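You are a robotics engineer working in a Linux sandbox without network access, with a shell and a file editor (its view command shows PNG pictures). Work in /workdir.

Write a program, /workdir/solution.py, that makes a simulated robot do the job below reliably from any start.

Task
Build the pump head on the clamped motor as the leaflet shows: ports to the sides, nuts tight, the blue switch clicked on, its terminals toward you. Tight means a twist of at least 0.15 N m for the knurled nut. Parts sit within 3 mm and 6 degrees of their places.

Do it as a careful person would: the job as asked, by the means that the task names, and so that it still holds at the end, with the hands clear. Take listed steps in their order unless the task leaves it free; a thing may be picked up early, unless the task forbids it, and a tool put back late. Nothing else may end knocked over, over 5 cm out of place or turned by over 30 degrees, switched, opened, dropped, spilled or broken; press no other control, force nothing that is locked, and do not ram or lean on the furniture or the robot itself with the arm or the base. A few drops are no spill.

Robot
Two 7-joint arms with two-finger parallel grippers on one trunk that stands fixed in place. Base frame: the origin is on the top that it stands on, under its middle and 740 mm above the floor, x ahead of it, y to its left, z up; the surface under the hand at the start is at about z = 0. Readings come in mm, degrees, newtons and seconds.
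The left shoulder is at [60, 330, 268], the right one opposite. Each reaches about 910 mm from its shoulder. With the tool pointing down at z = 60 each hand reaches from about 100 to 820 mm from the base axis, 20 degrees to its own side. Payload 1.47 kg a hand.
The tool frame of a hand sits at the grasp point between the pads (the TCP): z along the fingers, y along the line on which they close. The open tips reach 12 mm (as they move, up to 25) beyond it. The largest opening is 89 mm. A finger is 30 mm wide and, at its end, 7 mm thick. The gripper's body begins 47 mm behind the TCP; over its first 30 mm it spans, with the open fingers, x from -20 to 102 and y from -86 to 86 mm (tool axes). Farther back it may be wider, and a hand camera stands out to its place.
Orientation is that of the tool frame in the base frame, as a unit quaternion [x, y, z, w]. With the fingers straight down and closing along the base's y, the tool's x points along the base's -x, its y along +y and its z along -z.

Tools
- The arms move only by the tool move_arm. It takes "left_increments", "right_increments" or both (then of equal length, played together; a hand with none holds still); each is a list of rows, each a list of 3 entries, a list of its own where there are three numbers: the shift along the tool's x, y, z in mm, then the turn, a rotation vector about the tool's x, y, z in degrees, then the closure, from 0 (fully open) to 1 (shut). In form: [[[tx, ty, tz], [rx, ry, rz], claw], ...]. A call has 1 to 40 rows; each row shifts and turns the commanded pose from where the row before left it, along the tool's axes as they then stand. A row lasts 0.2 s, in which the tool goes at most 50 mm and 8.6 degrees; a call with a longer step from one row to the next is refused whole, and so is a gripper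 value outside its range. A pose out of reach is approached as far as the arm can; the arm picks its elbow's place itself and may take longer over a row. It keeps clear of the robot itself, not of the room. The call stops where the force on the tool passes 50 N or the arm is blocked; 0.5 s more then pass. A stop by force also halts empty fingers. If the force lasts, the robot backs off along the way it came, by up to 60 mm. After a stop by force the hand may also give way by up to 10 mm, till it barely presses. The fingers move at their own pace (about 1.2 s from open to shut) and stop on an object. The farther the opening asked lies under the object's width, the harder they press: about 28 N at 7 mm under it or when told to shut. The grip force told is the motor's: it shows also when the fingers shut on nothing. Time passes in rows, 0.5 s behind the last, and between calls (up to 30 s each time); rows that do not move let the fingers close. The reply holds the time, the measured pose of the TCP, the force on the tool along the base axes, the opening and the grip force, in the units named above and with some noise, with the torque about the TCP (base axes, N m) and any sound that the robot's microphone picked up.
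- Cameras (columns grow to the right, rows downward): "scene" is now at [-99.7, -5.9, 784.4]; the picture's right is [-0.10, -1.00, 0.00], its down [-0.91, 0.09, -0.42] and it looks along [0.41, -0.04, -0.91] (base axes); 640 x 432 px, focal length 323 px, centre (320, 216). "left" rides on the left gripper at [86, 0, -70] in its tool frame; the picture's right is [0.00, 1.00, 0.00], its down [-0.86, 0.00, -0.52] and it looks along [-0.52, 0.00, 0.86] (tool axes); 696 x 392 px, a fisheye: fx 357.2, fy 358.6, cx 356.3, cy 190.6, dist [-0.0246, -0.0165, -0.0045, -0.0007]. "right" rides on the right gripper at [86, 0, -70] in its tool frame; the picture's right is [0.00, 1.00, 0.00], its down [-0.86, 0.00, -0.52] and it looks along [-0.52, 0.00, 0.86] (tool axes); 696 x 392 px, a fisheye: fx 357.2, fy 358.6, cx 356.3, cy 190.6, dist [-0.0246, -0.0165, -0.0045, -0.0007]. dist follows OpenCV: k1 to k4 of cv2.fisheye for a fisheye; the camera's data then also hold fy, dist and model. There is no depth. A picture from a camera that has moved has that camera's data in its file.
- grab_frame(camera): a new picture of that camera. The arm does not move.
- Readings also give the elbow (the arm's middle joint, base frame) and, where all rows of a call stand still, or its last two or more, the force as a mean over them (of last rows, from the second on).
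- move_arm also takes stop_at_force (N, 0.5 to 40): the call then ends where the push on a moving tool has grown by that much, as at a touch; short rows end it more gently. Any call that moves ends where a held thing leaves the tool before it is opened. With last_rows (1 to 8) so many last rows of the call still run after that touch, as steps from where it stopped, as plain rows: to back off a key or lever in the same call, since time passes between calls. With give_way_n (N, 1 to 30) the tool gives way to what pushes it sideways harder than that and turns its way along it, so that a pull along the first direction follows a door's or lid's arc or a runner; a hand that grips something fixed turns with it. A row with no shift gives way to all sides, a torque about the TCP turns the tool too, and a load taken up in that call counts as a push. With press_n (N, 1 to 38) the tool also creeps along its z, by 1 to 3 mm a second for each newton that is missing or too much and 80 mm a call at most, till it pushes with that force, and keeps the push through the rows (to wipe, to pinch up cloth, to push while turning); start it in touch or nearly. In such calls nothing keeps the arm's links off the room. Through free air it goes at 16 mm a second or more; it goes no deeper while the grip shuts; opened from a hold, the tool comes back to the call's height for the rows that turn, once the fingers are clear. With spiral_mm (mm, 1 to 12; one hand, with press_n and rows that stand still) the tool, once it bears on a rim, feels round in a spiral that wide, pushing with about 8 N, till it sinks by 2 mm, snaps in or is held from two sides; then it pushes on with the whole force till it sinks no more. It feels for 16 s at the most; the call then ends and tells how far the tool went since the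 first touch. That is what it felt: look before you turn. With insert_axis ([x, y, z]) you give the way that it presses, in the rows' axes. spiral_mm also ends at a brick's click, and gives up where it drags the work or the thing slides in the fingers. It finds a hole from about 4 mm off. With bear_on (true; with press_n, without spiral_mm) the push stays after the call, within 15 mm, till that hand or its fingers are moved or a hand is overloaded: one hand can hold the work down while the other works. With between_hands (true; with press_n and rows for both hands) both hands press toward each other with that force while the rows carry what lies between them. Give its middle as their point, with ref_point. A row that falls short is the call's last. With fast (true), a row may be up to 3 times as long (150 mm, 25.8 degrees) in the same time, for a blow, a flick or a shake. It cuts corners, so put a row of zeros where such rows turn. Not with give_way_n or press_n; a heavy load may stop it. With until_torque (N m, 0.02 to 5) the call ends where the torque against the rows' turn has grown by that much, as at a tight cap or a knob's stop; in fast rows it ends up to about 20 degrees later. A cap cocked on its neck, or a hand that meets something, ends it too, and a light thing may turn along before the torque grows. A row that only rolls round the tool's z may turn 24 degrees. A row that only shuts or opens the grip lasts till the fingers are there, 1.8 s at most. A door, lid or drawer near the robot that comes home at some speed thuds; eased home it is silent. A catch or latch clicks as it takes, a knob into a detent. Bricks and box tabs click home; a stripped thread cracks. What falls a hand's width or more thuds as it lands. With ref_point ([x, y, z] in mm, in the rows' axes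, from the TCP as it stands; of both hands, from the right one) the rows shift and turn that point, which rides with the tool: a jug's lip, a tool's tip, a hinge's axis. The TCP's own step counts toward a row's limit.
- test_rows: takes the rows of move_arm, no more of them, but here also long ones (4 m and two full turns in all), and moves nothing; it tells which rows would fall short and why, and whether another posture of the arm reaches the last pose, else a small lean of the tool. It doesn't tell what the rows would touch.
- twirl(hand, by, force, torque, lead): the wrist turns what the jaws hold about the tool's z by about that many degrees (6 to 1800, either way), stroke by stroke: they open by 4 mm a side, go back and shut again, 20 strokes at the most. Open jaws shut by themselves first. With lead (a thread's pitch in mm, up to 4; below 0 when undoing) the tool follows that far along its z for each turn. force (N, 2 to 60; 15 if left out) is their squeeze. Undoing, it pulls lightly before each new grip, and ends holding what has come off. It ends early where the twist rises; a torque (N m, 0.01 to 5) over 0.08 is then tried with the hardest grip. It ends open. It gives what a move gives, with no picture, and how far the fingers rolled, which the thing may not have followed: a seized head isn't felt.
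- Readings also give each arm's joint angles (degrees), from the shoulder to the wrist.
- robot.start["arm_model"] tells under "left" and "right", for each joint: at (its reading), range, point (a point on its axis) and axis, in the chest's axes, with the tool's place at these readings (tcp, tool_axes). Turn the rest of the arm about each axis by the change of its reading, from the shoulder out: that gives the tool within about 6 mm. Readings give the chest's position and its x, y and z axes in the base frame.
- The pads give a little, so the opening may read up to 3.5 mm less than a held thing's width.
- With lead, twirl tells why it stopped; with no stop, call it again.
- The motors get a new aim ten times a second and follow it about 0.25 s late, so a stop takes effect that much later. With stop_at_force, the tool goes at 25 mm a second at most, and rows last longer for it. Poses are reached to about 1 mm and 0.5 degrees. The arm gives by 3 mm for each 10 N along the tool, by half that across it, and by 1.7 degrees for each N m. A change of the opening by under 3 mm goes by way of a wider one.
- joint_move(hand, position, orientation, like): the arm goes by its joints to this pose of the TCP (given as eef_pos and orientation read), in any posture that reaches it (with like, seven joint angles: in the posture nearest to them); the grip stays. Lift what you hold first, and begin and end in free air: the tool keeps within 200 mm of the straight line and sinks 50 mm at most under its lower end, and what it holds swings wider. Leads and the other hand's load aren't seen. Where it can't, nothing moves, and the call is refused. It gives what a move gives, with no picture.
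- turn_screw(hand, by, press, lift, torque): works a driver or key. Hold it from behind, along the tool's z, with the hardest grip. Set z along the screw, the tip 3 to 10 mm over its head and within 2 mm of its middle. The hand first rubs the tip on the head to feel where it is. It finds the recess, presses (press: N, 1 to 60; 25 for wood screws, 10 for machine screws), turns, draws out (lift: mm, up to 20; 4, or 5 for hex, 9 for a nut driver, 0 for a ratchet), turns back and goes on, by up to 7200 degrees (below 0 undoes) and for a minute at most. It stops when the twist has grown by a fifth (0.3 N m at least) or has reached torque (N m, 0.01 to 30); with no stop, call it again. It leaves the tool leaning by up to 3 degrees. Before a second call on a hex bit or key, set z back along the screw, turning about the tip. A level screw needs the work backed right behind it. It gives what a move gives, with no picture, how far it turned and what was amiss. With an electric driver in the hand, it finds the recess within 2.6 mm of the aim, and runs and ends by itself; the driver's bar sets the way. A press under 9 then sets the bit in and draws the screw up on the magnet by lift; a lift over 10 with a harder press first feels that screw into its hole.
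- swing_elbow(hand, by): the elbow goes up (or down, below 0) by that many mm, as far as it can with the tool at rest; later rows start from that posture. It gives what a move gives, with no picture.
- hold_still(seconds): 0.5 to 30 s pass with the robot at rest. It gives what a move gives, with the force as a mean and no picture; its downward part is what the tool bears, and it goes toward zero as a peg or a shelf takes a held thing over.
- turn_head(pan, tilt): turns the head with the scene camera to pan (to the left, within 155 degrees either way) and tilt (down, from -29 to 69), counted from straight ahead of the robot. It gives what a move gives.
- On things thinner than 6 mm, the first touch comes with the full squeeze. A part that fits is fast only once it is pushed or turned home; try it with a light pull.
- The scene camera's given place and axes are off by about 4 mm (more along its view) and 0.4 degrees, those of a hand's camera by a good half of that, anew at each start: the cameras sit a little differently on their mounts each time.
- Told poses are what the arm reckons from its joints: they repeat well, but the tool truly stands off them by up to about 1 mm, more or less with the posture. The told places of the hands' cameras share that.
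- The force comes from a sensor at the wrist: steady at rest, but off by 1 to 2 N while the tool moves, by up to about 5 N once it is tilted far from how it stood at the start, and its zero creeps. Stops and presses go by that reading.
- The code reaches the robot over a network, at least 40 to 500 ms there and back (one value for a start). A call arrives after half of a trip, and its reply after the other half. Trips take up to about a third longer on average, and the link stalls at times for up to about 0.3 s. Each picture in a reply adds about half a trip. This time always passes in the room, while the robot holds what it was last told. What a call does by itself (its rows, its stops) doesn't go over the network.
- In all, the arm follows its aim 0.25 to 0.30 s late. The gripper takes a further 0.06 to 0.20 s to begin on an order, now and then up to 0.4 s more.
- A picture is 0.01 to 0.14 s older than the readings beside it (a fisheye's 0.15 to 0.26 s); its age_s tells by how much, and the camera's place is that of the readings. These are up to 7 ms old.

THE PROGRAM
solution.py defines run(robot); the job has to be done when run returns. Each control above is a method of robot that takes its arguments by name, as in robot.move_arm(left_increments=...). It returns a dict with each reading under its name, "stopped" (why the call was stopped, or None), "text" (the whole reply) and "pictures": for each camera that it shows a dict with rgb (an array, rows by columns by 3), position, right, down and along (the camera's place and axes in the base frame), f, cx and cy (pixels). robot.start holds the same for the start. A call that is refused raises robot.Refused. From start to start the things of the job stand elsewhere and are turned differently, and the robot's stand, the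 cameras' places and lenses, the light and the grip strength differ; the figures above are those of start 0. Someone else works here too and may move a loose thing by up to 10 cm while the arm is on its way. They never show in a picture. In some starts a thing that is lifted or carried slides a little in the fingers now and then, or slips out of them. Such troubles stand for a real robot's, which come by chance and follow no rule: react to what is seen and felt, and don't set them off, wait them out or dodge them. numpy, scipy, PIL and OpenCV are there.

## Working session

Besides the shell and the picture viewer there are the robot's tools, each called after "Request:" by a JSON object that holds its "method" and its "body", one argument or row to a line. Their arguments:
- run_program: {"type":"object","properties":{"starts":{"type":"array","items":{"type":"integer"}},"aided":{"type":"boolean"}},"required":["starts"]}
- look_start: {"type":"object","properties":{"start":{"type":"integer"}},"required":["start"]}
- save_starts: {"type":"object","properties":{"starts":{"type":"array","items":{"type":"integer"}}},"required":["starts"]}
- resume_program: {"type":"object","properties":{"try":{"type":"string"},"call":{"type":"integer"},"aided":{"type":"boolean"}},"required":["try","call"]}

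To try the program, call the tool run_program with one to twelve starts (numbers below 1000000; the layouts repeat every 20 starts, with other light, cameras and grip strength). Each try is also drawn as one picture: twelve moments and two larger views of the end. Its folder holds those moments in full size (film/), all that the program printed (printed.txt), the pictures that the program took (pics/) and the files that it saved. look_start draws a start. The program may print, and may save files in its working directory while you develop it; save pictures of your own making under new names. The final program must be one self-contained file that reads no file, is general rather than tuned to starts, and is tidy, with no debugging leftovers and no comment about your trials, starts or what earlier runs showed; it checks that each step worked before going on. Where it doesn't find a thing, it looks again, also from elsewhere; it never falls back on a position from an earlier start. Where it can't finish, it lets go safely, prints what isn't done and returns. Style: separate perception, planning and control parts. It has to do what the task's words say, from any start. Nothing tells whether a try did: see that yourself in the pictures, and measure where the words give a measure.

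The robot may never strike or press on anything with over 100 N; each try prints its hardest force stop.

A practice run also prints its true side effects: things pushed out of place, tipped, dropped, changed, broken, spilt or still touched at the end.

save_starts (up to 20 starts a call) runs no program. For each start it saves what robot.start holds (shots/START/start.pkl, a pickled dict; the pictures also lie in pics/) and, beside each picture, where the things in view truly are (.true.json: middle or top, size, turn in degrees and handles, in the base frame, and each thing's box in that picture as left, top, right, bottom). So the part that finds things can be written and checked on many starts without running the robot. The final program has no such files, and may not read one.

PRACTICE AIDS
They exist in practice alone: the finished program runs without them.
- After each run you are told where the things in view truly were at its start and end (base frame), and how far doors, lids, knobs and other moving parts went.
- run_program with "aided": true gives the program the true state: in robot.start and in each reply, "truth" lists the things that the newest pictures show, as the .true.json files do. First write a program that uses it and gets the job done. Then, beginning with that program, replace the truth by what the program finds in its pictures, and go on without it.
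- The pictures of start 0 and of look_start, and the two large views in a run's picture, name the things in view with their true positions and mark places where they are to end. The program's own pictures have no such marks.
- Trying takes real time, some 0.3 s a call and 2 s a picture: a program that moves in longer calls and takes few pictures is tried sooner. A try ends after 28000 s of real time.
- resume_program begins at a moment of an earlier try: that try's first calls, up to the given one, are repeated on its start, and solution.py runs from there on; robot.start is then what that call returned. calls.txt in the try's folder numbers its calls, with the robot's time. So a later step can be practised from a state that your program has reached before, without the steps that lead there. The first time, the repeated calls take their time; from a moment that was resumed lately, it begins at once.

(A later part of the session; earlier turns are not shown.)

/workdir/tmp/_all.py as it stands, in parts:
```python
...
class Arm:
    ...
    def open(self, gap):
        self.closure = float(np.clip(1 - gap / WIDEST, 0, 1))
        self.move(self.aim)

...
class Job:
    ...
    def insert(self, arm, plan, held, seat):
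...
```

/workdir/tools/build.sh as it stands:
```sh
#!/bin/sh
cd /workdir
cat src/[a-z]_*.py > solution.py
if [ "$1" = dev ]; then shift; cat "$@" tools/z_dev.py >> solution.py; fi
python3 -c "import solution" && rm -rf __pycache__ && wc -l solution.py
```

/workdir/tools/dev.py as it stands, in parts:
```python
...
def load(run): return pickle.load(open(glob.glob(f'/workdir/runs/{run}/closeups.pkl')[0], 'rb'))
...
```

```bash
cd /workdir; cp solution.py tmp/solution_029.py; ls runs/029_start307 runs/029_start307/pics | head -30; head -5 runs/029_start307/calls.txt; for s in 307 308; do echo == $s; grep -n -i -E "force|stop|block" runs/029_start$s/calls.txt | grep -v stop_at_force | head; done; cat tools/audit.py; cat tools/z_dev.py; cat tools/lg.sh
```

```text
runs/029_start307:
calls.txt
film
film.png
pics
printed.txt
solution.py

runs/029_start307/pics:
000_left.json
000_left.png
000_right.json
000_right.png
000_scene.json
000_scene.png
006_left.json
006_left.png
010_left.json
010_left.png
013_left.json
013_left.png
017_left.json
017_left.png
020_left.json
020_left.png
024_left.json
024_left.png
029_right.json
029_right.png
032_right.json
1 3.5 s joint_move
2 7.1 s joint_move
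3 9.1 s move_arm
4 9.9 s move_arm
5 10.0 s grab_frame
== 307
== 308
import glob,re,sys
for f in sorted(glob.glob(f'/workdir/runs/{sys.argv[1]}*/log.txt')):
    L=open(f).read().split('\n'); out=[]; cur=''; heard=[]; mis=[]; part=''
    for l in L:
        if ' PLAN ' in l: part=l.split('PLAN ')[1].split(' [')[0].split()[-1]+('R' if 'REGRASP' in l else '')
        if ' twirl ' in l:
            t=float(l.split(' twirl ')[1].split()[2]); ok='torque asked for' in l
            cur+= ('S' if ok else '.') if t<0.13 else f" {t:.2f}"[2:]+('+' if ok else '-')
        if 'BUILT knurled' in l: out.append(re.sub(r'^\.+',lambda m:str(len(m[0])),cur)); cur=''
        if m:=re.search(r'heard: ([a-z, ]+?)( stopped| the|$| left| right)',l): heard.append(f'{part}:{m[1]}')
        if 'MISHAP' in l: mis.append(l.split()[0]+' '+part+':'+re.sub(r'stopped in row \d+ \(\w+ hand\): |; the comm.*','',l.split('MISHAP ')[1])[:40])
    print(f.split('/')[3],'|'.join(out),heard); 
    if mis: print('     ',mis)


# ---- development only ----
import os as _os, pickle as _pickle, time as _time, traceback as _tb
np.set_printoptions(suppress=True, precision=1, linewidth=250)
_D = dict(n=0, clock=0, events=[], log=None, job=None, truth=None, cpu=0)
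_LIMIT = globals().get('_LIMIT', 4500)
_TRUE = {'diaphragm': 'pump diaphragm'}
_OFF = {'drive housing': 7.75, 'diaphragm': 7.75, 'valve plate': 7.75, 'head cover': 7.75, 'pressure switch': -4.5}
def _log(*a): print(f"{_D['n']:4d} {_D['clock']:6.1f}", *a, file=_D['log'], flush=True)
def _ps(T): return f'{origin(T)} yaw {bearing(T[:3, 0]):.1f} tilt {tilt(T):.1f}'
def _rel(a, b): return f'd {b.middle - a.middle} r {rotation_vector(b.turned_like(a).pose @ inv(a.pose)) if isinstance(a.shape, Part) else rotation_vector(b.pose @ inv(a.pose))}'
def _tr(thing):
    name = thing.shape.name; cs = [transform(thing.pose @ s, thing.shape.middle + [_OFF.get(name, 0), 0, 0]) for s in thing.shape.symmetries]
    T = [(t, c) for t in _D['truth'] or [] if t['name'] == _TRUE.get(name, name) for c in cs]
    if not T: return ''
    t, c = min(T, key=lambda t: norm(t[1] - t[0]['centre']))
    return f"| TRUE {t['centre'] - c} yaw {wrap(t['yaw'] + 90)} tilt {t['tilt']} z {t['foot_top_z'][0]}"
def _tn(t):
    s = t.shape
    return (s.name if isinstance(s, Part) else next((k for k in ('MOTOR', 'LEAFLET', 'MAST', 'ARM_FOOT') if globals()[k] is s), f'CARTON{CARTONS.index(s)}' if s in CARTONS else 'STACK'), t.pose)
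def _ev(kind, views, thing, others, result):
    _D['events'].append(dict(kind=kind, n=_D['n'], views=[(v.n, v.side, v.mount.error, v.gap) for v in views], thing=_tn(thing), others=[_tn(t) for t in others],
                             built=len(_D['job'].bench.built), result=result and _tn(result), truth=_D['truth']))
class _Proxy:
    def __init__(s, robot): s._r = robot; s.start = robot.start; s.Refused = robot.Refused
    def __getattr__(s, name):
        def call(**kw):
            if _time.time() - _D['t0'] > _LIMIT: raise RuntimeError('WATCHDOG')
            cpu = _time.process_time() - _D['cpu']
            try: rep = getattr(s._r, name)(**kw)
            except s.Refused as e: _D['n'] += 1; _log('   REFUSED', name, e); raise
            finally: _D['cpu'] = _time.process_time()
            _D['n'] += 1; _D['clock'] = rep.get('clock', _D['clock'])
            if name == 'grab_frame':
                _D['truth'] = rep.get('truth'); _D['pic'] = _D['n'] + 1, kw['camera']; return rep
            ex = [l[:260] for l in rep['text'].split('\n') if not l.startswith(('clock', 'chest', 'head pan', 'left_', 'right_', 'stops so')) and 'joints allow' not in l]
            if name == 'test_rows':
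                if 'every row is in reach' not in rep['text']: _log('   TEST', ex[:3])
                return rep
            side = kw.get('hand') or next((k[:-11] for k in kw if k.endswith('_increments')), 'left')
            opts = {k: (len(v) if isinstance(v, list) else v) for k, v in kw.items() if k not in ('hand', 'like', 'position', 'orientation')}
            _log('      .', name, *opts.values(), side[0], rep[side + '_eef_pos'], 'F', rep[side + '_contact_force'], 'gap', rep[side + '_finger_gap'], 'q', np.round(rep[side + '_joint angles']).astype(int), f'cpu {cpu:.0f}' * (cpu > 3), *[e.replace('; the commanded pose', '#').split('#')[0] for e in ex])
            return rep
        return call
def _wrap(owner, name, after=None, before=None):
    f = owner[name] if isinstance(owner, dict) else getattr(owner, name)
    def g(*a, **k):
        if before: before(*a, **k)
        r = f(*a, **k)
        if after: after(r, *a, **k)
        return r
    owner.__setitem__(name, g) if isinstance(owner, dict) else setattr(owner, name, g)
def _a_view(r, v, *a, **k): v.n, v.side = _D['pic']; v.gap = None
def _a_look(v, arm): v.gap = arm.gap
def _a_identify(r, views, part, place, others, thorough):
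    if thorough:
        _log(' identify', part.name, place, '->', r and f'{_ps(r.thing.pose)} e {r.edges:.2f} c {r.colours:.2f} {r.contrast:.2f} {_tr(r.thing)}')
        _ev('identify', views, Thing(part, shift(*place)), others, r and r.thing)
def _a_follow(r, view, thing, others, *a, **k):
    _log(' follow', thing.shape.name, _rel(thing, r.thing), f'e {r.edges:.2f} c {r.colours:.2f} {r.contrast:.2f} n {r.edge_count} yaw {bearing(r.thing.pose[:, 0]):.1f}', _tr(r.thing)); _ev('follow', [view], thing, others, r.thing)
def _a_seat(t, b, view, others):
    _log(' stack', _rel(b.stack, t), f'e {edge_support([view], t, others)[0]:.2f}'); _ev('stack', [view], b.stack, others, t); _D['sv'] = view
def _a_on(r, b, view):
    if _D.pop('sv', None) is view:
        part, seat = b.next_step; home = Thing(part, b.stack.pose @ seat); s = judge([view], r or home, [b.stack])
        _log(' on_seat', part.name, r and _rel(home, r), f'e {s.edges:.2f} c {s.colours:.2f}', _tr(home)); _ev('follow', [view], home, [b.stack], r)
def _a_choose(p, job, plans):
    _log('PLAN', p and f"{p.thing.shape.name} {p.thing.middle} tilt {tilt(p.thing.pose):.0f} {p.side} {'mount' if p.builds_in else 'REGRASP'} w {p.width} {to_polar(p.side, p.pick).round()} > {to_polar(p.side, p.put).round()}")
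def _b_search(b, views):
    _D['before'] = list(b.loose)
    if views and any(b.missing().values()): _ev('search', views, b.stack, b.things(), None)
def _a_search(r, b, views):
    for t in b.loose:
        if t not in _D['before']: _log(' found', t.shape.name, _ps(t.pose), _tr(t) if len(views) == 1 else '')
def _a_refine(r, views, thing, *a, **k):
    if k.get('calibrate'): _log('CALIB', len(views), _ps(r.pose), origin(views[0].mount.error), rotation_vector(views[0].mount.error) * 10, f'e {edge_support(views, r)[0]:.2f}'); _ev('calib', views, thing, [], r)
_wrap(View, '__init__', _a_view); _wrap(Arm, 'look', _a_look)
_wrap(globals(), 'identify', _a_identify); _wrap(globals(), 'follow', _a_follow); _wrap(globals(), 'refine', _a_refine)
_wrap(Bench, 'stack_in_view', _a_seat); _wrap(Bench, 'search', _a_search, _b_search); _wrap(Job, 'choose', _a_choose)
_wrap(Bench, 'look_on_seat', _a_on); _wrap(Bench, 'build_in', lambda r, b, t: _log('BUILT', t.shape.name))
_wrap(Job, 'lower', lambda r, j, arm, part, h: _log(' lower', r, f'left {arm.pose[2, 3] - h:.1f}'))
_wrap(Arm, 'settle', lambda r, arm, pose: _log(' settle', origin(arm.pose) - origin(pose), rotation_vector(arm.pose @ inv(pose))))
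_wrap(Job, '__init__', lambda r, j, robot: _D.update(job=j))
Mishap.__init__ = lambda s, *a: _log('MISHAP', *a)
_run = globals().get('dev_main', run)
def run(robot):
    _D['log'] = open('log.txt', 'w'); t0 = _D['t0'] = _time.time()
    try: _run(_Proxy(robot))
    except Exception: _log(_tb.format_exc()); print(_tb.format_exc()[-600:])
    finally:
        _log('END real', round(_time.time() - t0), 'cpu', round(_time.process_time()), 'MB', __import__('resource').getrusage(0).ru_maxrss // 1000); _pickle.dump(_D['events'], open('events.pkl', 'wb'))
#!/bin/sh
# lg.sh run from to [all]
awk -v a=$2 -v b=$3 '$1>=a && $1<=b' /workdir/runs/$1*/log.txt | { if [ "$4" = all ]; then cat; else grep -v -E "      \. | settle "; fi; } | sed -E 's/  +/ /g; s/\[ /[/g; s/ \]/]/g; s/([0-9])\.([] ])/\1\2/g; s/the force on the tool changed by as much as was asked/TOUCH/; s/stopped in row/row/; s/ \((left|right) hand\)//; s/move_arm/mv/; s/ q \[[^]]*\]//' | cut -c1-${W:-175}
```

View /workdir/runs/029_start307/film.png

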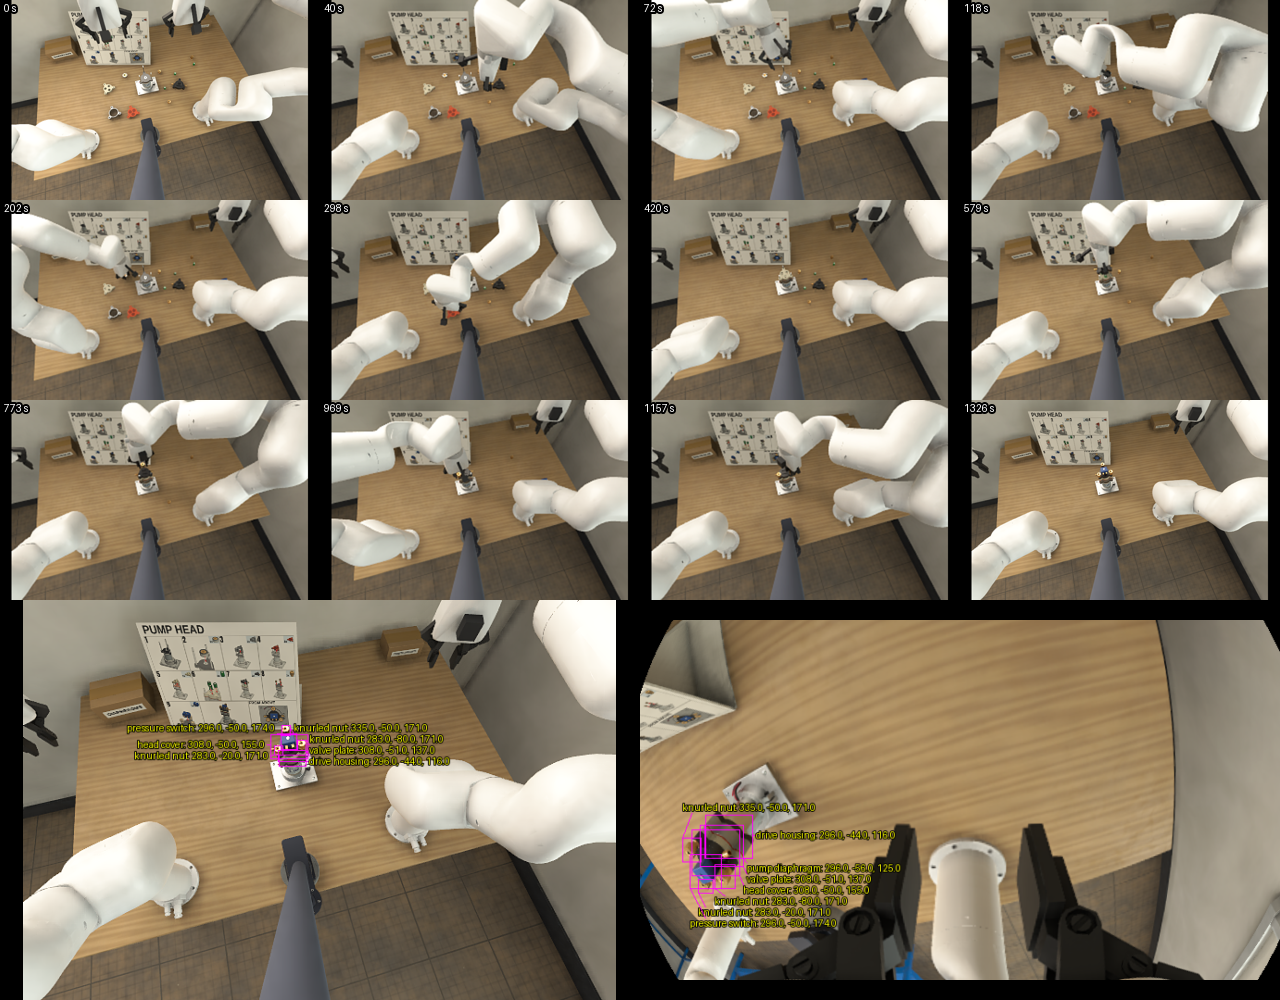

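View /workdir/runs/029_start308/film.png

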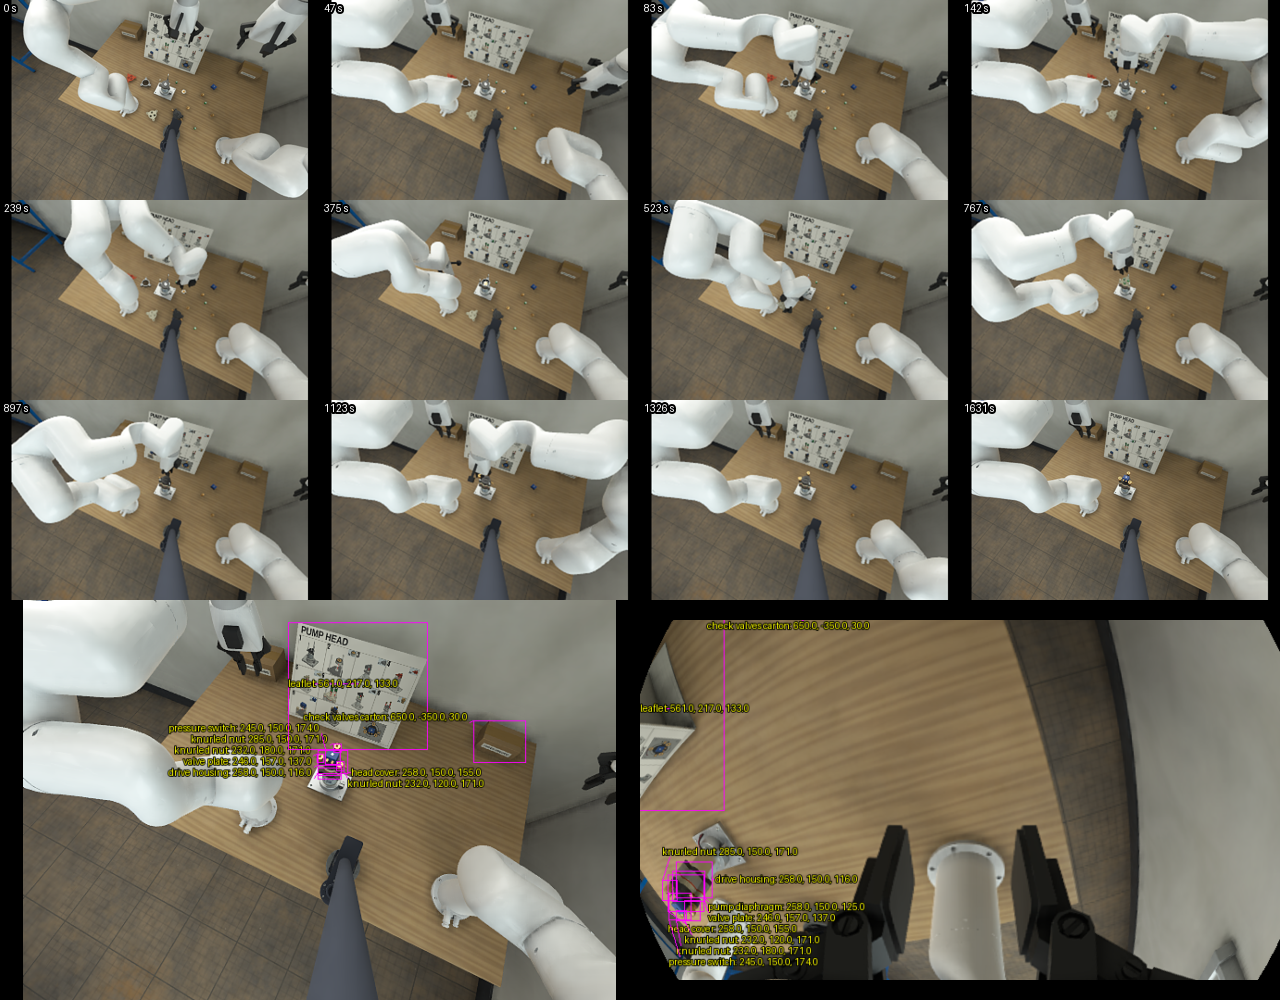

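```bash
cd /workdir; tools/build.sh dev; for s in 307 308 305; do echo == $s; awk '{if($4=="twirl") printf "%s:%.1f ", $1, $2-p; p=$2}' runs/029_start$s/calls.txt; echo; done
```

```text
1883 solution.py
== 307
381:8.6 383:9.6 385:9.7 387:9.6 389:9.5 391:9.6 393:9.6 395:9.2 397:9.2 399:16.9 401:12.1 403:13.3 435:8.7 437:9.6 439:9.5 441:9.6 443:9.2 445:9.5 447:9.5 449:9.5 451:9.5 453:16.8 455:13.3 457:11.9 489:8.6 491:9.8 493:9.6 495:9.6 497:9.2 499:9.5 501:9.5 503:9.5 505:9.6 507:16.7 509:12.9 511:13.1 
== 308
454:9.1 456:9.4 458:9.8 460:9.8 462:9.4 464:9.4 466:9.4 468:9.8 470:9.7 472:16.9 474:12.4 476:13.0 508:9.1 510:9.5 512:9.7 514:9.7 516:9.5 518:9.5 520:9.4 522:9.8 524:9.8 526:17.5 528:14.9 530:12.3 562:9.2 564:9.8 566:9.4 568:9.7 570:9.7 572:9.5 574:9.9 576:9.4 578:9.7 580:16.8 582:12.8 584:16.1 
== 305
376:8.9 378:9.1 380:9.1 382:9.1 384:9.4 386:9.4 388:9.1 390:9.2 392:9.5 394:16.1 396:12.8 398:18.0 430:9.0 432:9.5 434:9.1 436:9.1 438:9.4 440:9.1 442:9.2 444:9.4 446:9.2 448:16.0 450:12.4 452:13.0 481:8.5 483:9.4 485:9.5 487:9.4 489:9.5 491:9.4 493:9.1 495:9.1 497:9.1 499:16.3 501:13.7 503:17.2 
```

Request:
{"method": "run_program", "body": {
  "starts": [307,308],
  "aided": true
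}}

```text
start 307: the program ran to its end; ended at 1297 s after 536 calls; force stops 0; side effects: none; picture: runs/030_start307/film.png
truly, at the start (base frame, mm): cam bearing middle [407.0, 68.0, 6.0], turned -111.0 degrees; drive housing middle [170.0, 174.0, 12.0], turned 40.0 degrees; pump diaphragm middle [152.0, 61.0, 6.0], turned 158.0 degrees; valve plate middle [349.0, 187.0, 6.0], turned -63.0 degrees; check valve middle [256.0, -153.0, 9.0], turned -28.0 degrees; check valve middle [337.0, -243.0, 9.0], turned 0.0 degrees; check valve middle [376.0, -386.0, 9.0], turned 165.0 degrees; head cover middle [261.0, -246.0, 12.0], turned -113.0 degrees; knurled nut middle [374.0, -149.0, 11.0], turned 9.0 degrees; knurled nut middle [430.0, -389.0, 11.0], turned 28.0 degrees; knurled nut middle [160.0, -151.0, 11.0], turned -45.0 degrees; pressure switch middle [210.0, -522.0, 13.0], turned 88.0 degrees; leaflet middle [592.0, 71.0, 133.0], turned -104.0 degrees
truly, at the end (base frame, mm): drive housing middle [296.0, -43.0, 116.0], turned 30.0 degrees; pump diaphragm middle [296.0, -56.0, 125.0], turned 150.0 degrees; valve plate middle [307.0, -50.0, 137.0], turned -90.0 degrees; head cover middle [308.0, -49.0, 155.0], turned -90.0 degrees; knurled nut middle [335.0, -50.0, 171.0], turned 63.0 degrees; knurled nut middle [283.0, -80.0, 171.0], turned 61.0 degrees; knurled nut middle [283.0, -20.0, 171.0], turned -42.0 degrees; pressure switch middle [296.0, -49.0, 174.0], turned -90.0 degrees
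The pump head is built.

start 308: the program ran to its end; ended at 1885 s after 727 calls; force stops 0; side effects: none; picture: runs/030_start308/film.png
truly, at the start (base frame, mm): cam bearing middle [300.0, 28.0, 6.0], turned 70.0 degrees; drive housing middle [254.0, 301.0, 12.0], turned -67.0 degrees; pump diaphragm middle [247.0, 429.0, 6.0], turned -31.0 degrees; valve plate middle [67.0, 153.0, 6.0], turned -112.0 degrees; check valve middle [91.0, -123.0, 9.0], turned -2.0 degrees; check valve middle [348.0, 102.0, 9.0], turned -32.0 degrees; check valve middle [281.0, -134.0, 9.0], turned 42.0 degrees; head cover middle [118.0, 13.0, 12.0], turned 66.0 degrees; knurled nut middle [197.0, -38.0, 11.0], turned 163.0 degrees; knurled nut middle [216.0, -198.0, 11.0], turned 84.0 degrees; knurled nut middle [328.0, -97.0, 11.0], turned 154.0 degrees; pressure switch middle [422.0, -153.0, 13.0], turned 66.0 degrees; leaflet middle [561.0, 217.0, 133.0], turned -89.0 degrees
truly, at the end (base frame, mm): drive housing middle [258.0, 151.0, 116.0], turned -90.0 degrees; pump diaphragm middle [258.0, 151.0, 125.0], turned -90.0 degrees; valve plate middle [258.0, 151.0, 137.0], turned -90.0 degrees; head cover middle [258.0, 151.0, 155.0], turned -90.0 degrees; knurled nut middle [285.0, 150.0, 171.0], turned -177.0 degrees; knurled nut middle [232.0, 120.0, 171.0], turned 72.0 degrees; knurled nut middle [232.0, 180.0, 171.0], turned 164.0 degrees; pressure switch middle [246.0, 151.0, 174.0], turned -90.0 degrees; leaflet middle [561.0, 217.0, 133.0], turned -89.0 degrees; check valves carton middle [650.0, -350.0, 30.0], turned -94.0 degrees
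The pump head is built.
```

```bash
cd /workdir; python3 tools/audit.py 030; cat > tools/seq.py <<'E'
import sys,json,glob,os,numpy as np
sys.path.insert(0,'/workdir/tmp')
from scipy.spatial.transform import Rotation as R
d=f'/workdir/runs/{sys.argv[1]}'; a,b=int(sys.argv[2]),int(sys.argv[3]); p=0; line=[]
for l in open(d+'/calls.txt'):
    n,t,_,name=l.split()[:4]; n=int(n); t=float(t); dt=t-p; p=t
    if not a<=n<=b: continue
    if name=='grab_frame':
        f=glob.glob(f'{d}/pics/{n+1:03d}_*.json'); j=json.load(open(f[0]))
        r,dn,al=[np.array(j[k]) for k in('right','down','along')]
        x=-0.856*dn-0.518*al; z=-0.518*dn+0.856*al; tcp=np.array(j['position'])-85.7*x+70.1*z
        print(' '.join(line),f'-> [{n+1}]',os.path.basename(f[0])[4],tcp.round().astype(int),round(np.degrees(np.arctan2(x[1],x[0]))),round(np.degrees(np.arccos(-z[2]/np.linalg.norm(z))))); line=[]
    else: line.append({'move_arm':'','test_rows':'T','joint_move':'J','twirl':'W','hold_still':'H'}[name]+f'{dt:.1f}')
E
python3 tools/seq.py 029_start307 100 600; echo; python3 tools/seq.py 029_start308 100 700
```

```text
030_start307 9S.20+.22+|9S.20+.22+|9S.20+.22+ ['switch:snap']
030_start308 9S.20+.22+|9S.20+.22+|9S.20+.22- ['switch:snap']
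      ['154 housingR:the held thing left the tool', '229 plateR:a pose was out of reach', '245 plate:a pose was out of reach', '555 nut:the held thing left the tool', '635 switch:the held thing left the tool']

T0.7 3.1 1.2 1.2 -> [105] r [272 159 217] 18 0Traceback (most recent call last):
  File "/workdir/tools/seq.py", line 9, in <module>
    f=glob.glob(f'{d}/pics/{n+1:03d}_*.json'); j=json.load(open(f[0]))
                                                                ~^^^
IndexError: list index out of range
Traceback (most recent call last):
  File "/workdir/tools/seq.py", line 9, in <module>
    f=glob.glob(f'{d}/pics/{n+1:03d}_*.json'); j=json.load(open(f[0]))
                                                                ~^^^
IndexError: list index out of range
```

```bash
cd /workdir; ls runs/029_start307/pics/*.png | xargs -n1 basename | tr '\n' ' '; echo; grep grab runs/029_start307/calls.txt | awk '{printf "%s ",$1}'; echo; W=220 tools/lg.sh 030_start308 205 275 all
```

```text
000_left.png 000_right.png 000_scene.png 006_left.png 010_left.png 013_left.png 017_left.png 020_left.png 024_left.png 029_right.png 032_right.png 036_right.png 039_right.png 043_right.png 046_right.png 049_scene.png 056_left.png 062_left.png 068_left.png 074_left.png 080_left.png 086_left.png 092_left.png 102_right.png 108_right.png 113_right.png 119_right.png 125_right.png 130_right.png 136_right.png 149_left.png 156_left.png 162_left.png 169_left.png 182_right.png 188_right.png 194_right.png 203_right.png 212_right.png 217_right.png 223_right.png 232_right.png 244_left.png 262_left.png 268_left.png 274_left.png 279_left.png 286_left.png 298_right.png 304_right.png 310_right.png 318_right.png 327_right.png 333_right.png 339_right.png 346_right.png 354_right.png 361_right.png 366_right.png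 375_right.png 383_right.png 388_right.png 394_right.png 401_right.png 409_right.png 415_right.png 420_right.png 456_right.png 468_left.png 474_left.png 479_left.png 515_left.png 526_right.png 532_right.png 537_right.png 572_right.png 581_right.png 587_right.png 594_right.png 604_right.png 
5 8 11 14 17 20 24 27 30 33 36 39 41 46 51 56 61 66 71 76 84 89 94 99 104 109 114 125 131 136 143 154 160 165 173 181 186 191 200 211 227 233 238 243 250 261 267 272 280 288 294 299 306 314 320 325 333 341 346 351 358 366 371 376 408 419 425 430 462 473 479 484 516 525 531 537 547 
 205 396.1 . mv 1 l [247.6, 428.1, 24.0] F [-0.5, -1.2, 3.2] gap 69.2 
 206 396.1 follow diaphragm d [0.3 -0.5 1.4] r [-0.6 0 0.1] e 0.77 c 1.00 1.00 n 271 yaw 59.0 | TRUE [-0 0.3 -1.3] yaw 59.0 tilt 1 z 0.0
 207 402.8 . mv 24 l [257.6, 150.2, 212.5] F [0.7, -0.4, -0.8] gap 69.2 
 208 403.9 . mv 1 l [257.6, 150.4, 212.5] F [0.7, -0.3, -0.5] gap 69.2 
 209 406.6 . mv 9 5 l [257.7, 150.4, 187.9] F [0.5, -0.5, -0.6] gap 69.2 
 210 407.8 . mv 1 l [257.9, 150.3, 188.3] F [0.4, -0.6, -0.6] gap 69.2 
 211 407.8 follow diaphragm d [-0 0.1 -0.1] r [0.1 -0.1 0] e 0.73 c 0.99 1.00 n 271 yaw -0.0 | TRUE [0.7 0.6 -1.4] yaw 0.0 tilt 1 z 163.0
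 211 407.8 stack d [-0.2 -0.7 0.6] r [0 0 0.5] e 0.59
 212 410.1 . mv 2 l [257.8, 149.2, 187.1] F [0.5, -0.4, -0.8] gap 69.2 
 213 411.4 . mv 2 l [257.7, 149.2, 187.0] F [0.6, -0.6, -0.6] gap 69.2 
 213 411.4 settle [0.2 0 -0.6] [-0 0.1 -0.1]
 214 415.5 . mv 16 5 l [257.6, 149.2, 147.3] F [-0.1, -0.3, 0.6] gap 69.2 row 15: TOUCH
 214 415.5 lower True left 5.2
 215 416.9 . mv 1 l [257.6, 149.2, 147.2] F [0.4, -0.5, -0.3] gap 76.0 
 216 418.9 . mv 5 l [257.0, 149.6, 212.7] F [0.8, -0.4, -0.6] gap 76.0 
 217 420.1 . mv 1 l [257.1, 149.7, 212.4] F [0.3, -0.4, -0.6] gap 76.0 
 218 420.1 stack d [-0.1 -0.9 0.1] r [0 0 0.4] e 0.54
 218 420.1 on_seat diaphragm d [-0 -0 0.4] r [-0.3 0 0.3] e 0.46 c 0.97 | TRUE [0.4 -0.2 0] yaw 0.0 tilt 0 z 119.0
 218 420.1 found diaphragm [249.8 150.2 119.4] yaw -0.1 tilt 0.3 | TRUE [0.4 -0.2 -0.4] yaw 0.0 tilt 0 z 119.0
 218 420.1 BUILT diaphragm
 219 426.0 . mv 18 l [332.4, 429.1, 319.0] F [0.4, -0.7, -0.5] gap 76.0 
 220 427.1 . mv 1 l [332.4, 429.0, 318.9] F [0.5, -0.8, -0.4] gap 76.0 
 221 428.5 . joint_move l [332.5, 429.4, 320.0] F [0.5, -0.6, -0.5] gap 76.0 
 223 428.5 TEST ['right hand would fall short: row 17, 18 (row 17: the arm would meet the other arm; short by 6.0 mm and 0.0 degrees; another posture of the arm reaches the last pose)']
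 226 428.5 PLAN valve plate [60.1 154.1 6] tilt 0 right REGRASP w 69.5 [481 91 22 -143 -0 5] > [422 50 22 -80 -0 5]
 227 433.4 . mv 1 r [332.5, -429.3, 319.9] F [-0.2, 0.0, 0.5] gap 88.8 
 228 434.8 . mv 1 r [332.5, -429.3, 319.9] F [-0.3, 0.0, 0.6] gap 84.0 
 229 442.5 . mv 35 r [58.2, 145.7, 86.9] F [0.2, 0.1, 0.5] gap 84.0 right hand out of reach, approached as far as the arm can: row 33 (row 33: the arm would meet the other arm; short by 4.0 mm and 0.0 degrees)
 229 442.5 MISHAP a pose was out of reach
 230 450.7 . mv 36 r [332.8, -428.6, 320.7] F [-0.4, 0.0, 0.2] gap 84.0 
 231 451.9 . mv 1 r [332.9, -428.8, 320.8] F [-0.3, -0.1, 0.3] gap 84.0 
 232 453.0 . joint_move r [332.2, -429.3, 319.6] F [-0.4, 0.0, 0.3] gap 84.0 
 234 453.0 PLAN valve plate [60.1 154.1 6] tilt 0 right mount w 69.5 [474 90 22 -143 -0 -0] > [508 68 153 -98 -0 -0]
 235 462.5 . mv 35 r [58.5, 143.6, 85.8] F [-0.2, 0.1, 0.5] gap 84.0 
 236 463.7 . mv 1 r [58.7, 143.4, 85.8] F [-0.4, 0.1, 0.4] gap 84.0 
 237 464.8 . mv 1 r [58.7, 143.5, 85.8] F [-0.4, 0.1, 0.4] gap 84.0 
 238 464.8 identify valve plate [60.1 154.1 0] -> [60 155.6 0] yaw 97.2 tilt 0.0 e 0.72 c 0.78 0.77 | TRUE [-0.1 0.4 0] yaw -22.0 tilt 0 z 0.0
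 239 467.5 . mv 2 r [58.4, 144.2, 85.6] F [-0.2, 0.0, 0.5] gap 84.0 
 240 469.1 . mv 2 r [58.1, 145.9, 87.3] F [-0.2, 0.0, 0.7] gap 84.0 
 240 469.1 settle [0.1 0.5 0.5] [0 -0.3 0.3]
 241 474.4 . mv 22 6 r [58.6, 145.8, 20.4] F [-0.3, -0.2, 0.6] gap 84.0 
 242 476.7 . mv 1 r [58.5, 145.8, 20.8] F [-0.3, -0.1, 1.0] gap 69.6 
 243 478.0 . mv 1 r [58.5, 145.8, 20.8] F [-0.4, -0.1, 1.0] gap 69.6 
 244 478.0 follow valve plate d [0.8 0.9 0.6] r [-0.4 0 0.1] e 0.78 c 0.62 0.62 n 281 yaw 97.3 | TRUE [0.1 -0.6 -0.7] yaw -22.0 tilt 0 z 0.0
 245 482.6 . mv 18 r [127.2, 152.8, 120.8] F [-0.3, -0.1, 0.2] gap 69.6 right hand out of reach, approached as far as the arm can: row 9 (row 9: the arm would meet the other arm; short by 22.0 mm and 1.0 degrees)
 245 482.6 MISHAP a pose was out of reach
 246 485.6 . hold_still 2 l [332.4, 429.3, 319.9] F [0.4, -0.6, -0.5] gap 76.0 
 247 488.1 . mv 8 r [58.5, 144.8, 66.2] F [-0.1, -0.1, -0.1] gap 69.6 
 248 489.4 . mv 2 r [58.2, 145.4, 51.6] F [-0.3, 0.0, 0.4] gap 69.6 
 249 492.6 . mv 11 5 r [57.7, 145.2, 21.3] F [-0.2, 0.0, 0.9] gap 69.6 
 250 494.2 . mv 1 r [57.7, 145.0, 21.2] F [-0.1, -0.1, 0.4] gap 84.4 
 251 496.1 . mv 5 r [58.5, 145.2, 85.6] F [-0.2, -0.1, 0.2] gap 84.4 
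 252 497.3 . mv 1 r [58.4, 145.3, 85.9] F [-0.2, -0.1, 0.3] gap 84.4 
 253 497.3 found valve plate [59.8 155.6 0] yaw 97.2 tilt 0.0 | TRUE [0.1 -0.6 0] yaw -22.0 tilt 0 z 0.0
 254 508.2 . mv 36 r [334.7, -428.8, 320.4] F [-0.2, 0.1, 0.6] gap 84.4 
 255 509.4 . mv 1 r [334.8, -428.5, 320.4] F [-0.2, 0.0, 0.4] gap 84.4 
 256 511.5 . joint_move r [332.8, -429.1, 319.7] F [-0.1, 0.1, 0.5] gap 84.4 
 259 511.5 PLAN valve plate [59.8 155.6 6] tilt 0 left REGRASP w 69.5 [169 -86 23 -26 -0 10] > [286 2 23 -82 -0 10]
 260 516.9 . mv 1 l [332.5, 429.4, 319.9] F [0.6, -0.8, -0.5] gap 76.0 
 261 518.4 . mv 1 l [332.4, 429.4, 319.9] F [0.3, -0.9, -0.7] gap 84.0 
 262 525.5 . mv 31 l [66.0, 151.1, 86.1] F [0.2, -0.8, -0.6] gap 84.0 
 263 526.6 . mv 1 l [66.0, 150.9, 86.4] F [0.3, -0.7, -0.4] gap 84.0 
 264 527.7 . mv 1 l [66.1, 150.9, 86.4] F [0.3, -0.9, -0.4] gap 84.0 
 265 527.7 identify valve plate [59.8 155.6 0] -> [59.1 154.9 0] yaw 97.6 tilt 0.0 e 0.72 c 0.74 0.73 | TRUE [0.7 0.1 0] yaw -22.0 tilt 0 z 0.0
 266 530.6 . mv 2 l [65.2, 150.6, 86.3] F [0.5, -0.9, -0.5] gap 84.0 
 267 532.0 . mv 2 l [65.8, 149.8, 86.3] F [0.3, -1.0, -0.3] gap 84.0 
 267 532.0 settle [0.3 -0.2 -0.4] [0.1 0.1 0.1]
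 268 537.4 . mv 22 6 l [69.8, 160.5, 20.9] F [0.3, -0.6, -0.7] gap 84.0 
 269 539.7 . mv 1 l [69.7, 160.0, 21.5] F [0.1, -0.6, -0.1] gap 69.6 
 270 540.9 . mv 1 l [69.7, 160.0, 21.5] F [0.1, -1.0, -0.3] gap 69.6 
 271 540.9 follow valve plate d [0 0 0.9] r [-0.3 -0.1 -0] e 0.80 c 0.71 0.68 n 273 yaw 97.6 | TRUE [0.7 1 -1] yaw -22.0 tilt 0 z 0.0
 272 550.5 . mv 38 l [346.1, 341.1, 66.2] F [0.3, -0.8, -0.7] gap 69.6 
 273 551.6 . mv 1 l [344.9, 341.3, 51.0] F [0.3, -0.9, -0.9] gap 69.6 
 274 555.0 . mv 11 5 l [345.2, 340.8, 21.4] F [0.0, -0.3, -0.1] gap 69.6 row 11: TOUCH
 275 556.8 . mv 1 l [345.2, 340.7, 21.4] F [0.2, -0.7, -0.4] gap 84.4 
```

```bash
cd /workdir; python3 - <<'E'
s=open('tools/seq.py').read()
s=s.replace("p=0; line=[]","p=0; line=[]; pics=[f for f in sorted(glob.glob(d+'/pics/*.json')) if '/000_' not in f and 'true' not in f]")
s=s.replace("    if not a<=n<=b: continue","    if name=='grab_frame': f=[pics.pop(0)]\n    if not a<=n<=b: continue")
s=s.replace("f=glob.glob(f'{d}/pics/{n+1:03d}_*.json'); ","").replace("f'-> [{n+1}]',os.path.basename(f[0])[4]","f'-> [{n}]',os.path.basename(f[0])[:5]")
open('tools/seq.py','w').write(s)
E
python3 tools/seq.py 029_start307 0 600; echo; python3 tools/seq.py 029_start308 110 700
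```

```text
J3.5 J3.6 2.0 0.8 -> [5] 006_l [241 457 315] 35 3
2.9 0.9 -> [8] 010_l [274 273 315] -15 3
2.9 0.9 -> [11] 013_l [153 131 316] -65 3
2.4 0.9 -> [14] 017_l [261  42 282] -55 25
2.8 0.9 -> [17] 020_l [406 269 280] -10 25
2.9 0.8 -> [20] 024_l [348 532 280] 35 25
J1.6 2.0 0.9 -> [24] 029_r [ 242 -456  315] -35 3
2.8 0.9 -> [27] 032_r [ 274 -273  315] 15 3
2.9 0.9 -> [30] 036_r [ 154 -130  314] 65 3
2.5 0.8 -> [33] 039_r [263 -43 279] 55 25
2.9 1.0 -> [36] 043_r [ 407 -270  279] 10 25
2.9 0.8 -> [39] 046_r [ 349 -532  280] -35 25
J1.6 -> [41] 049_s [-102  -16  670] -15 52
T6.0 6.9 0.9 0.8 -> [46] 056_l [275 -44 219] 162 0
T0.1 2.9 0.8 0.9 -> [51] 062_l [322 -43 219] -158 25
T0.2 3.5 0.9 0.8 -> [56] 068_l [291 -76 219] -108 1
T0.1 3.3 0.8 0.9 -> [61] 074_l [285 -30 219] -58 25
T0.1 3.3 0.8 0.9 -> [66] 080_l [323 -55 219] -8 0
T0.1 3.5 0.8 0.9 -> [71] 086_l [280 -69 219] 42 25
T0.2 2.8 0.9 0.8 -> [76] 092_l [302 -27 218] 82 1
5.8 0.9 J1.2 T0.1 4.0 0.8 0.9 -> [84] 102_r [300 -76 217] -91 0
T0.3 2.8 0.9 0.8 -> [89] 108_r [285 -31 218] -51 25
T0.2 3.4 0.9 0.8 -> [94] 113_r [326 -50 218] -1 0
T0.1 3.3 0.8 0.9 -> [99] 119_r [285 -69 218] 49 25
T0.1 3.3 0.8 0.9 -> [104] 125_r [296 -25 217] 99 0
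T0.1 3.5 0.8 0.9 -> [109] 130_r [322 -63 218] 149 25
T0.1 2.9 0.8 0.9 -> [114] 136_r [276 -55 218] -171 0
36.7 0.9 J0.9 T0.1 T0.3 0.8 1.7 5.4 0.9 0.8 -> [125] 149_l [400  61  94] -141 0
1.7 1.0 5.1 1.4 0.8 -> [131] 156_l [401  63  27] -138 0
4.2 0.8 5.3 0.8 -> [136] 162_l [295 -60 152] -120 0
1.3 1.0 2.2 1.1 1.6 0.8 -> [143] 169_l [296 -59 198] -118 0
5.9 0.8 J0.8 T0.3 T0.1 1.0 1.1 7.2 0.9 0.8 -> [154] 182_r [173 159  93] -20 0
1.9 1.1 5.0 2.2 0.8 -> [160] 188_r [173 160  26] -21 0
5.4 0.8 1.9 0.9 -> [165] 194_r [297 -57 200] -30 0
1.4 1.0 3.2 16.6 1.6 1.6 0.9 -> [173] 203_r [296 -56 193] -30 1
T1.3 T0.2 1.2 1.2 6.0 0.9 0.8 -> [181] 212_r [153  59  89] 158 0
1.5 5.1 2.0 0.8 -> [186] 217_r [154  60  23] 158 0
4.1 0.9 2.4 0.8 -> [191] 223_r [298 -57 188] 150 0
1.4 1.0 2.1 4.8 1.2 1.0 1.7 0.8 -> [200] 232_r [299 -57 211] 150 1
6.6 0.9 J0.9 T0.1 T0.2 0.8 1.7 3.6 0.9 0.8 -> [211] 244_l [335 187  87] 57 0
1.8 1.1 5.0 2.0 H2.6 3.8 0.9 J0.8 T0.5 T0.1 0.9 2.0 5.1 0.8 0.9 -> [227] 262_l [336 187  86] -123 0
T1.7 T0.2 6.1 0.9 0.8 -> [233] 268_l [351  87  87] 63 0
2.1 5.0 1.8 0.9 -> [238] 274_l [351  88  21] 63 0
3.8 0.8 1.9 0.8 -> [243] 279_l [296 -44 195] 30 0
1.4 1.0 4.1 1.2 1.7 0.8 -> [250] 286_l [295 -44 217] 30 0
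7.0 0.8 J1.3 T0.1 T0.2 0.9 1.6 3.7 1.4 0.8 -> [261] 298_r [ 260 -155  101] -44 0
1.2 1.1 5.0 1.3 0.8 -> [267] 304_r [ 261 -156   34] -45 0
3.4 0.9 3.4 0.8 -> [272] 310_r [289 -53 183] -30 0
1.4 1.0 1.6 7.8 1.0 1.7 0.8 -> [280] 318_r [289 -54 234] -29 1
T1.8 T0.1 1.2 1.0 4.9 0.8 0.9 -> [288] 327_r [ 339 -248  102] 104 0
2.0 1.0 5.0 1.5 0.8 -> [294] 333_r [ 339 -248   34] 105 0
4.5 0.8 3.5 0.8 -> [299] 339_r [312 -66 183] 135 0
1.4 1.0 1.6 1.6 1.7 0.8 -> [306] 346_r [308 -64 233] 135 2
T1.4 T0.2 1.0 1.0 4.9 0.8 0.8 -> [314] 354_r [ 381 -387  101] 1 0
1.3 1.0 5.0 1.5 0.8 -> [320] 361_r [ 381 -386   35] 1 0
6.9 0.8 3.5 0.8 -> [325] 366_r [311 -34 181] 60 0
1.3 1.1 1.5 8.0 1.7 1.6 0.8 -> [333] 375_r [309 -33 234] 60 1
T1.4 T0.2 1.0 1.8 3.0 0.9 0.8 -> [341] 383_r [ 262 -246   88] 67 0
4.6 5.1 2.0 0.8 -> [346] 388_r [ 263 -247   23] 67 0
4.9 0.9 1.8 0.8 -> [351] 394_r [309 -50 196] 90 0
1.6 1.1 3.2 1.0 1.6 0.9 -> [358] 401_r [309 -51 231] 90 1
T2.1 T0.4 0.9 1.7 2.2 1.2 0.9 -> [366] 409_r [ 375 -149  101] 75 0
1.5 5.0 1.5 0.8 -> [371] 415_r [ 375 -149   34] 75 0
4.3 0.9 1.8 0.9 -> [376] 420_r [336 -50 209] 150 0
1.6 1.0 1.5 17.3 W8.6 3.6 W9.6 3.6 W9.7 3.6 W9.6 3.6 W9.5 3.7 W9.6 3.6 W9.6 3.6 W9.2 3.7 W9.2 3.7 W16.9 3.0 W12.1 1.2 W13.3 1.3 0.9 1.6 0.8 -> [408] 456_r [336 -50 260] 156 0
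7.7 0.9 J0.9 T0.3 T0.3 1.1 1.4 7.3 0.8 0.9 -> [419] 468_l [ 159 -151  101] 29 0
1.5 1.1 5.0 1.5 0.8 -> [425] 474_l [ 160 -151   35] 30 0
4.3 0.9 1.8 0.9 -> [430] 479_l [283 -19 209] 45 0
1.5 1.0 1.6 17.3 W8.7 3.6 W9.6 3.7 W9.5 3.6 W9.6 3.6 W9.2 3.7 W9.5 3.7 W9.5 3.6 W9.5 3.7 W9.5 3.6 W16.8 2.4 W13.3 1.3 W11.9 1.2 0.9 1.6 0.9 -> [462] 515_l [283 -20 261] 52 0
6.9 0.8 J1.2 T0.1 T0.3 0.8 1.4 4.3 1.4 0.9 -> [473] 526_r [ 432 -389  102] 89 0
1.4 1.0 5.1 1.4 0.9 -> [479] 532_r [ 431 -391   35] 89 0
6.1 0.9 1.8 0.8 -> [484] 537_r [283 -81 210] 150 0
1.5 1.1 1.6 17.2 W8.6 3.7 W9.8 3.6 W9.6 3.6 W9.6 3.6 W9.2 3.7 W9.5 3.6 W9.5 3.7 W9.5 3.6 W9.6 3.6 W16.7 2.4 W12.9 1.2 W13.1 1.2 0.9 1.6 0.9 -> [516] 572_r [283 -81 262] 158 0
T2.5 T0.3 1.3 1.2 8.7 1.8 0.8 0.9 -> [525] 581_r [ 195 -522  100] 178 0
1.9 1.0 5.1 1.4 0.8 -> [531] 587_r [ 197 -522   33] 178 0
9.0 1.4 0.9 1.8 0.9 -> [537] 594_r [310 -50 206] 0 0
1.7 1.0 1.8 1.5 1.0 1.2 1.7 1.8 0.8 -> [547] 604_r [313 -51 259] 0 2

1.2 1.9 5.3 1.2 1.3 -> [115] 141_l [308  30  94] 23 0
T1.2 T0.8 2.1 1.1 1.2 -> [121] 147_l [306  32  94] 40 0
1.9 1.4 5.4 1.7 1.2 -> [127] 154_l [305  32  27] 40 0
6.9 1.1 5.5 1.2 -> [132] 160_l [246 141 151] -120 0
1.7 1.4 2.5 1.4 2.1 1.2 -> [139] 168_l [245 142 198] -120 0
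T1.7 T0.5 1.4 1.9 3.1 1.1 1.2 -> [147] 177_l [257 294  86] -67 5
2.5 1.3 5.4 2.2 1.2 -> [153] 183_l [254 300  21] -67 5
3.5 1.1 3.5 1.5 2.0 1.2 -> [160] 191_l [349 325  85] -80 5
T1.6 T0.4 1.7 1.2 1.2 -> [166] 197_l [348 331  90] -80 0
2.3 1.3 5.4 2.3 1.1 -> [172] 204_l [349 332  26] -80 0
4.8 1.2 2.1 1.1 -> [177] 210_l [259 151 200] -90 0
1.9 1.3 2.3 5.6 1.5 2.0 1.1 -> [185] 219_l [257 151 193] -89 1
T1.4 T0.5 1.2 1.4 3.9 1.2 1.3 -> [193] 227_l [246 429  88] -31 0
1.9 5.4 2.2 1.2 -> [198] 233_l [246 428  23] -31 0
6.2 1.2 2.8 1.1 -> [203] 238_l [258 150 188] -90 0
1.8 1.4 1.7 4.1 1.5 1.7 1.9 1.2 -> [212] 248_l [258 150 211] -90 0
5.6 1.2 J1.3 T0.6 T0.5 T0.5 T1.3 T0.7 1.3 2.2 7.5 8.4 1.2 J1.2 T0.8 T0.5 T0.5 T2.3 T0.7 1.4 1.3 6.3 1.2 1.2 -> [237] 275_l [ 55 149  85] -53 10
2.3 1.3 5.5 2.8 H2.9 7.1 1.2 J1.4 T0.7 T0.5 T0.6 T2.0 T0.6 1.4 2.4 7.2 1.2 1.1 -> [256] 296_l [ 68 151  86] -112 10
T6.4 T0.8 3.6 2.3 1.2 -> [262] 302_l [115 210  81] -50 30
2.6 1.3 5.5 2.4 1.3 -> [268] 309_l [ 94 234  24] -50 30
9.6 1.1 1.2 3.1 1.8 2.0 1.2 -> [276] 317_l [355 368  80] 80 30
T1.5 T0.5 7.1 1.1 1.1 -> [282] 324_l [348 330  86] -100 0
2.3 1.4 5.3 2.3 1.2 -> [288] 330_l [347 330  21] -100 0
5.0 1.2 2.1 1.1 -> [293] 335_l [258 151 194] -91 0
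2.0 1.5 4.2 1.3 2.0 1.1 -> [300] 343_l [257 150 216] -90 0
T2.5 T0.5 1.2 1.9 2.3 2.0 1.2 -> [308] 351_l [348  98  99] -106 0
1.7 1.4 5.3 1.8 1.1 -> [314] 357_l [345  98  35] -106 0
4.2 1.2 3.9 1.3 -> [319] 363_l [233 148 180] -120 0
1.7 1.3 1.9 9.1 1.4 2.0 1.1 -> [327] 371_l [224 147 233] -120 6
7.0 1.1 J1.4 T0.5 T0.5 1.2 2.1 4.6 1.1 1.1 -> [338] 383_r [ 280 -137  100] 90 0
1.7 5.3 1.5 1.2 -> [343] 388_r [ 280 -138   35] 90 0
5.9 1.1 3.7 1.2 -> [348] 394_r [258 135 182] 120 0
1.9 1.3 1.8 3.0 2.0 1.9 1.2 -> [356] 402_r [257 137 235] 120 2
7.7 1.1 J1.3 T0.5 T0.7 1.2 1.3 6.7 1.1 1.2 -> [367] 414_l [  96 -121  100] 14 0
1.7 1.3 5.3 1.8 1.1 -> [373] 420_l [  95 -123   35] 14 0
6.7 1.3 3.8 1.1 -> [378] 425_l [259 166 182] 60 0
1.9 1.3 2.3 1.9 2.0 1.2 -> [385] 432_l [261 171 234] 60 3
T2.4 T0.7 1.3 2.2 3.5 1.2 1.1 -> [393] 441_l [129   1  84] 7 10
5.3 1.4 5.3 2.3 1.3 -> [399] 447_l [116   1  22] 6 10
8.6 1.4 3.2 1.6 2.0 1.1 -> [406] 455_l [348 329  86] 80 10
T5.8 T0.7 5.0 1.1 1.2 -> [412] 461_l [334 322  84] -41 0
4.4 1.4 5.3 2.5 1.1 -> [418] 467_l [333 324  22] -41 0
5.8 1.2 2.3 1.2 -> [423] 473_l [256 149 193] 90 0
2.2 1.3 3.5 1.4 1.9 1.2 -> [430] 480_l [257 149 230] 90 0
T2.6 T0.6 1.3 2.2 3.7 1.2 1.1 -> [438] 488_l [195 -40  96] 31 0
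1.8 1.3 5.4 1.7 1.1 -> [444] 494_l [196 -39  35] 31 0
4.8 1.1 2.2 1.1 -> [449] 500_l [283 149 205] 74 0
1.9 1.3 1.6 5.6 W9.1 4.0 W9.4 4.1 W9.8 3.9 W9.8 4.0 W9.4 4.0 W9.4 3.9 W9.4 4.0 W9.8 3.9 W9.7 3.9 W16.9 2.7 W12.4 1.5 W13.0 1.5 1.2 2.0 1.1 -> [481] 535_l [285 150 261] 71 0
6.0 1.1 J1.3 T0.5 T0.7 1.2 1.5 6.0 1.2 1.1 -> [492] 546_r [328 -97 101] 151 0
1.8 1.4 5.3 1.6 1.2 -> [498] 552_r [328 -96  35] 152 0
6.4 1.1 2.1 1.3 -> [503] 558_r [231 180 209] 180 0
2.1 1.3 2.0 7.9 W9.1 3.9 W9.5 4.0 W9.7 4.0 W9.7 4.0 W9.5 3.9 W9.5 3.9 W9.4 4.0 W9.8 4.0 W9.8 3.9 W17.5 2.7 W14.9 1.6 W12.3 1.6 1.2 1.9 1.2 -> [535] 592_r [232 181 261] -179 0
8.8 1.1 J1.1 T0.6 T0.5 1.2 1.7 7.2 1.2 1.2 -> [546] 604_l [ 217 -197  101] 31 0
1.8 1.3 5.4 1.8 1.1 -> [552] 610_l [ 216 -198   36] 31 0
6.5 1.1 2.2 1.1 -> [557] 615_l [231 120 210] 60 0
2.0 1.4 2.1 5.3 W9.2 4.0 W9.8 3.9 W9.4 4.0 W9.7 4.0 W9.7 3.9 W9.5 4.0 W9.9 3.9 W9.4 4.1 W9.7 4.0 W16.8 2.8 W12.8 1.6 W16.1 2.1 1.2 1.9 1.2 -> [589] 649_l [232 120 262] 59 0
5.6 1.1 J1.4 T0.4 T0.7 1.2 1.5 4.3 1.1 1.1 -> [600] 661_r [ 408 -145   99] -23 0
2.3 5.3 1.5 1.1 -> [605] 666_r [ 408 -145   33] -24 0
8.9 1.1 2.2 1.2 -> [610] 671_r [259 151 205] 180 0
2.0 1.4 1.8 2.4 1.8 1.5 1.6 1.4 2.0 1.2 -> [621] 682_r [267 150 260] 180 4
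```

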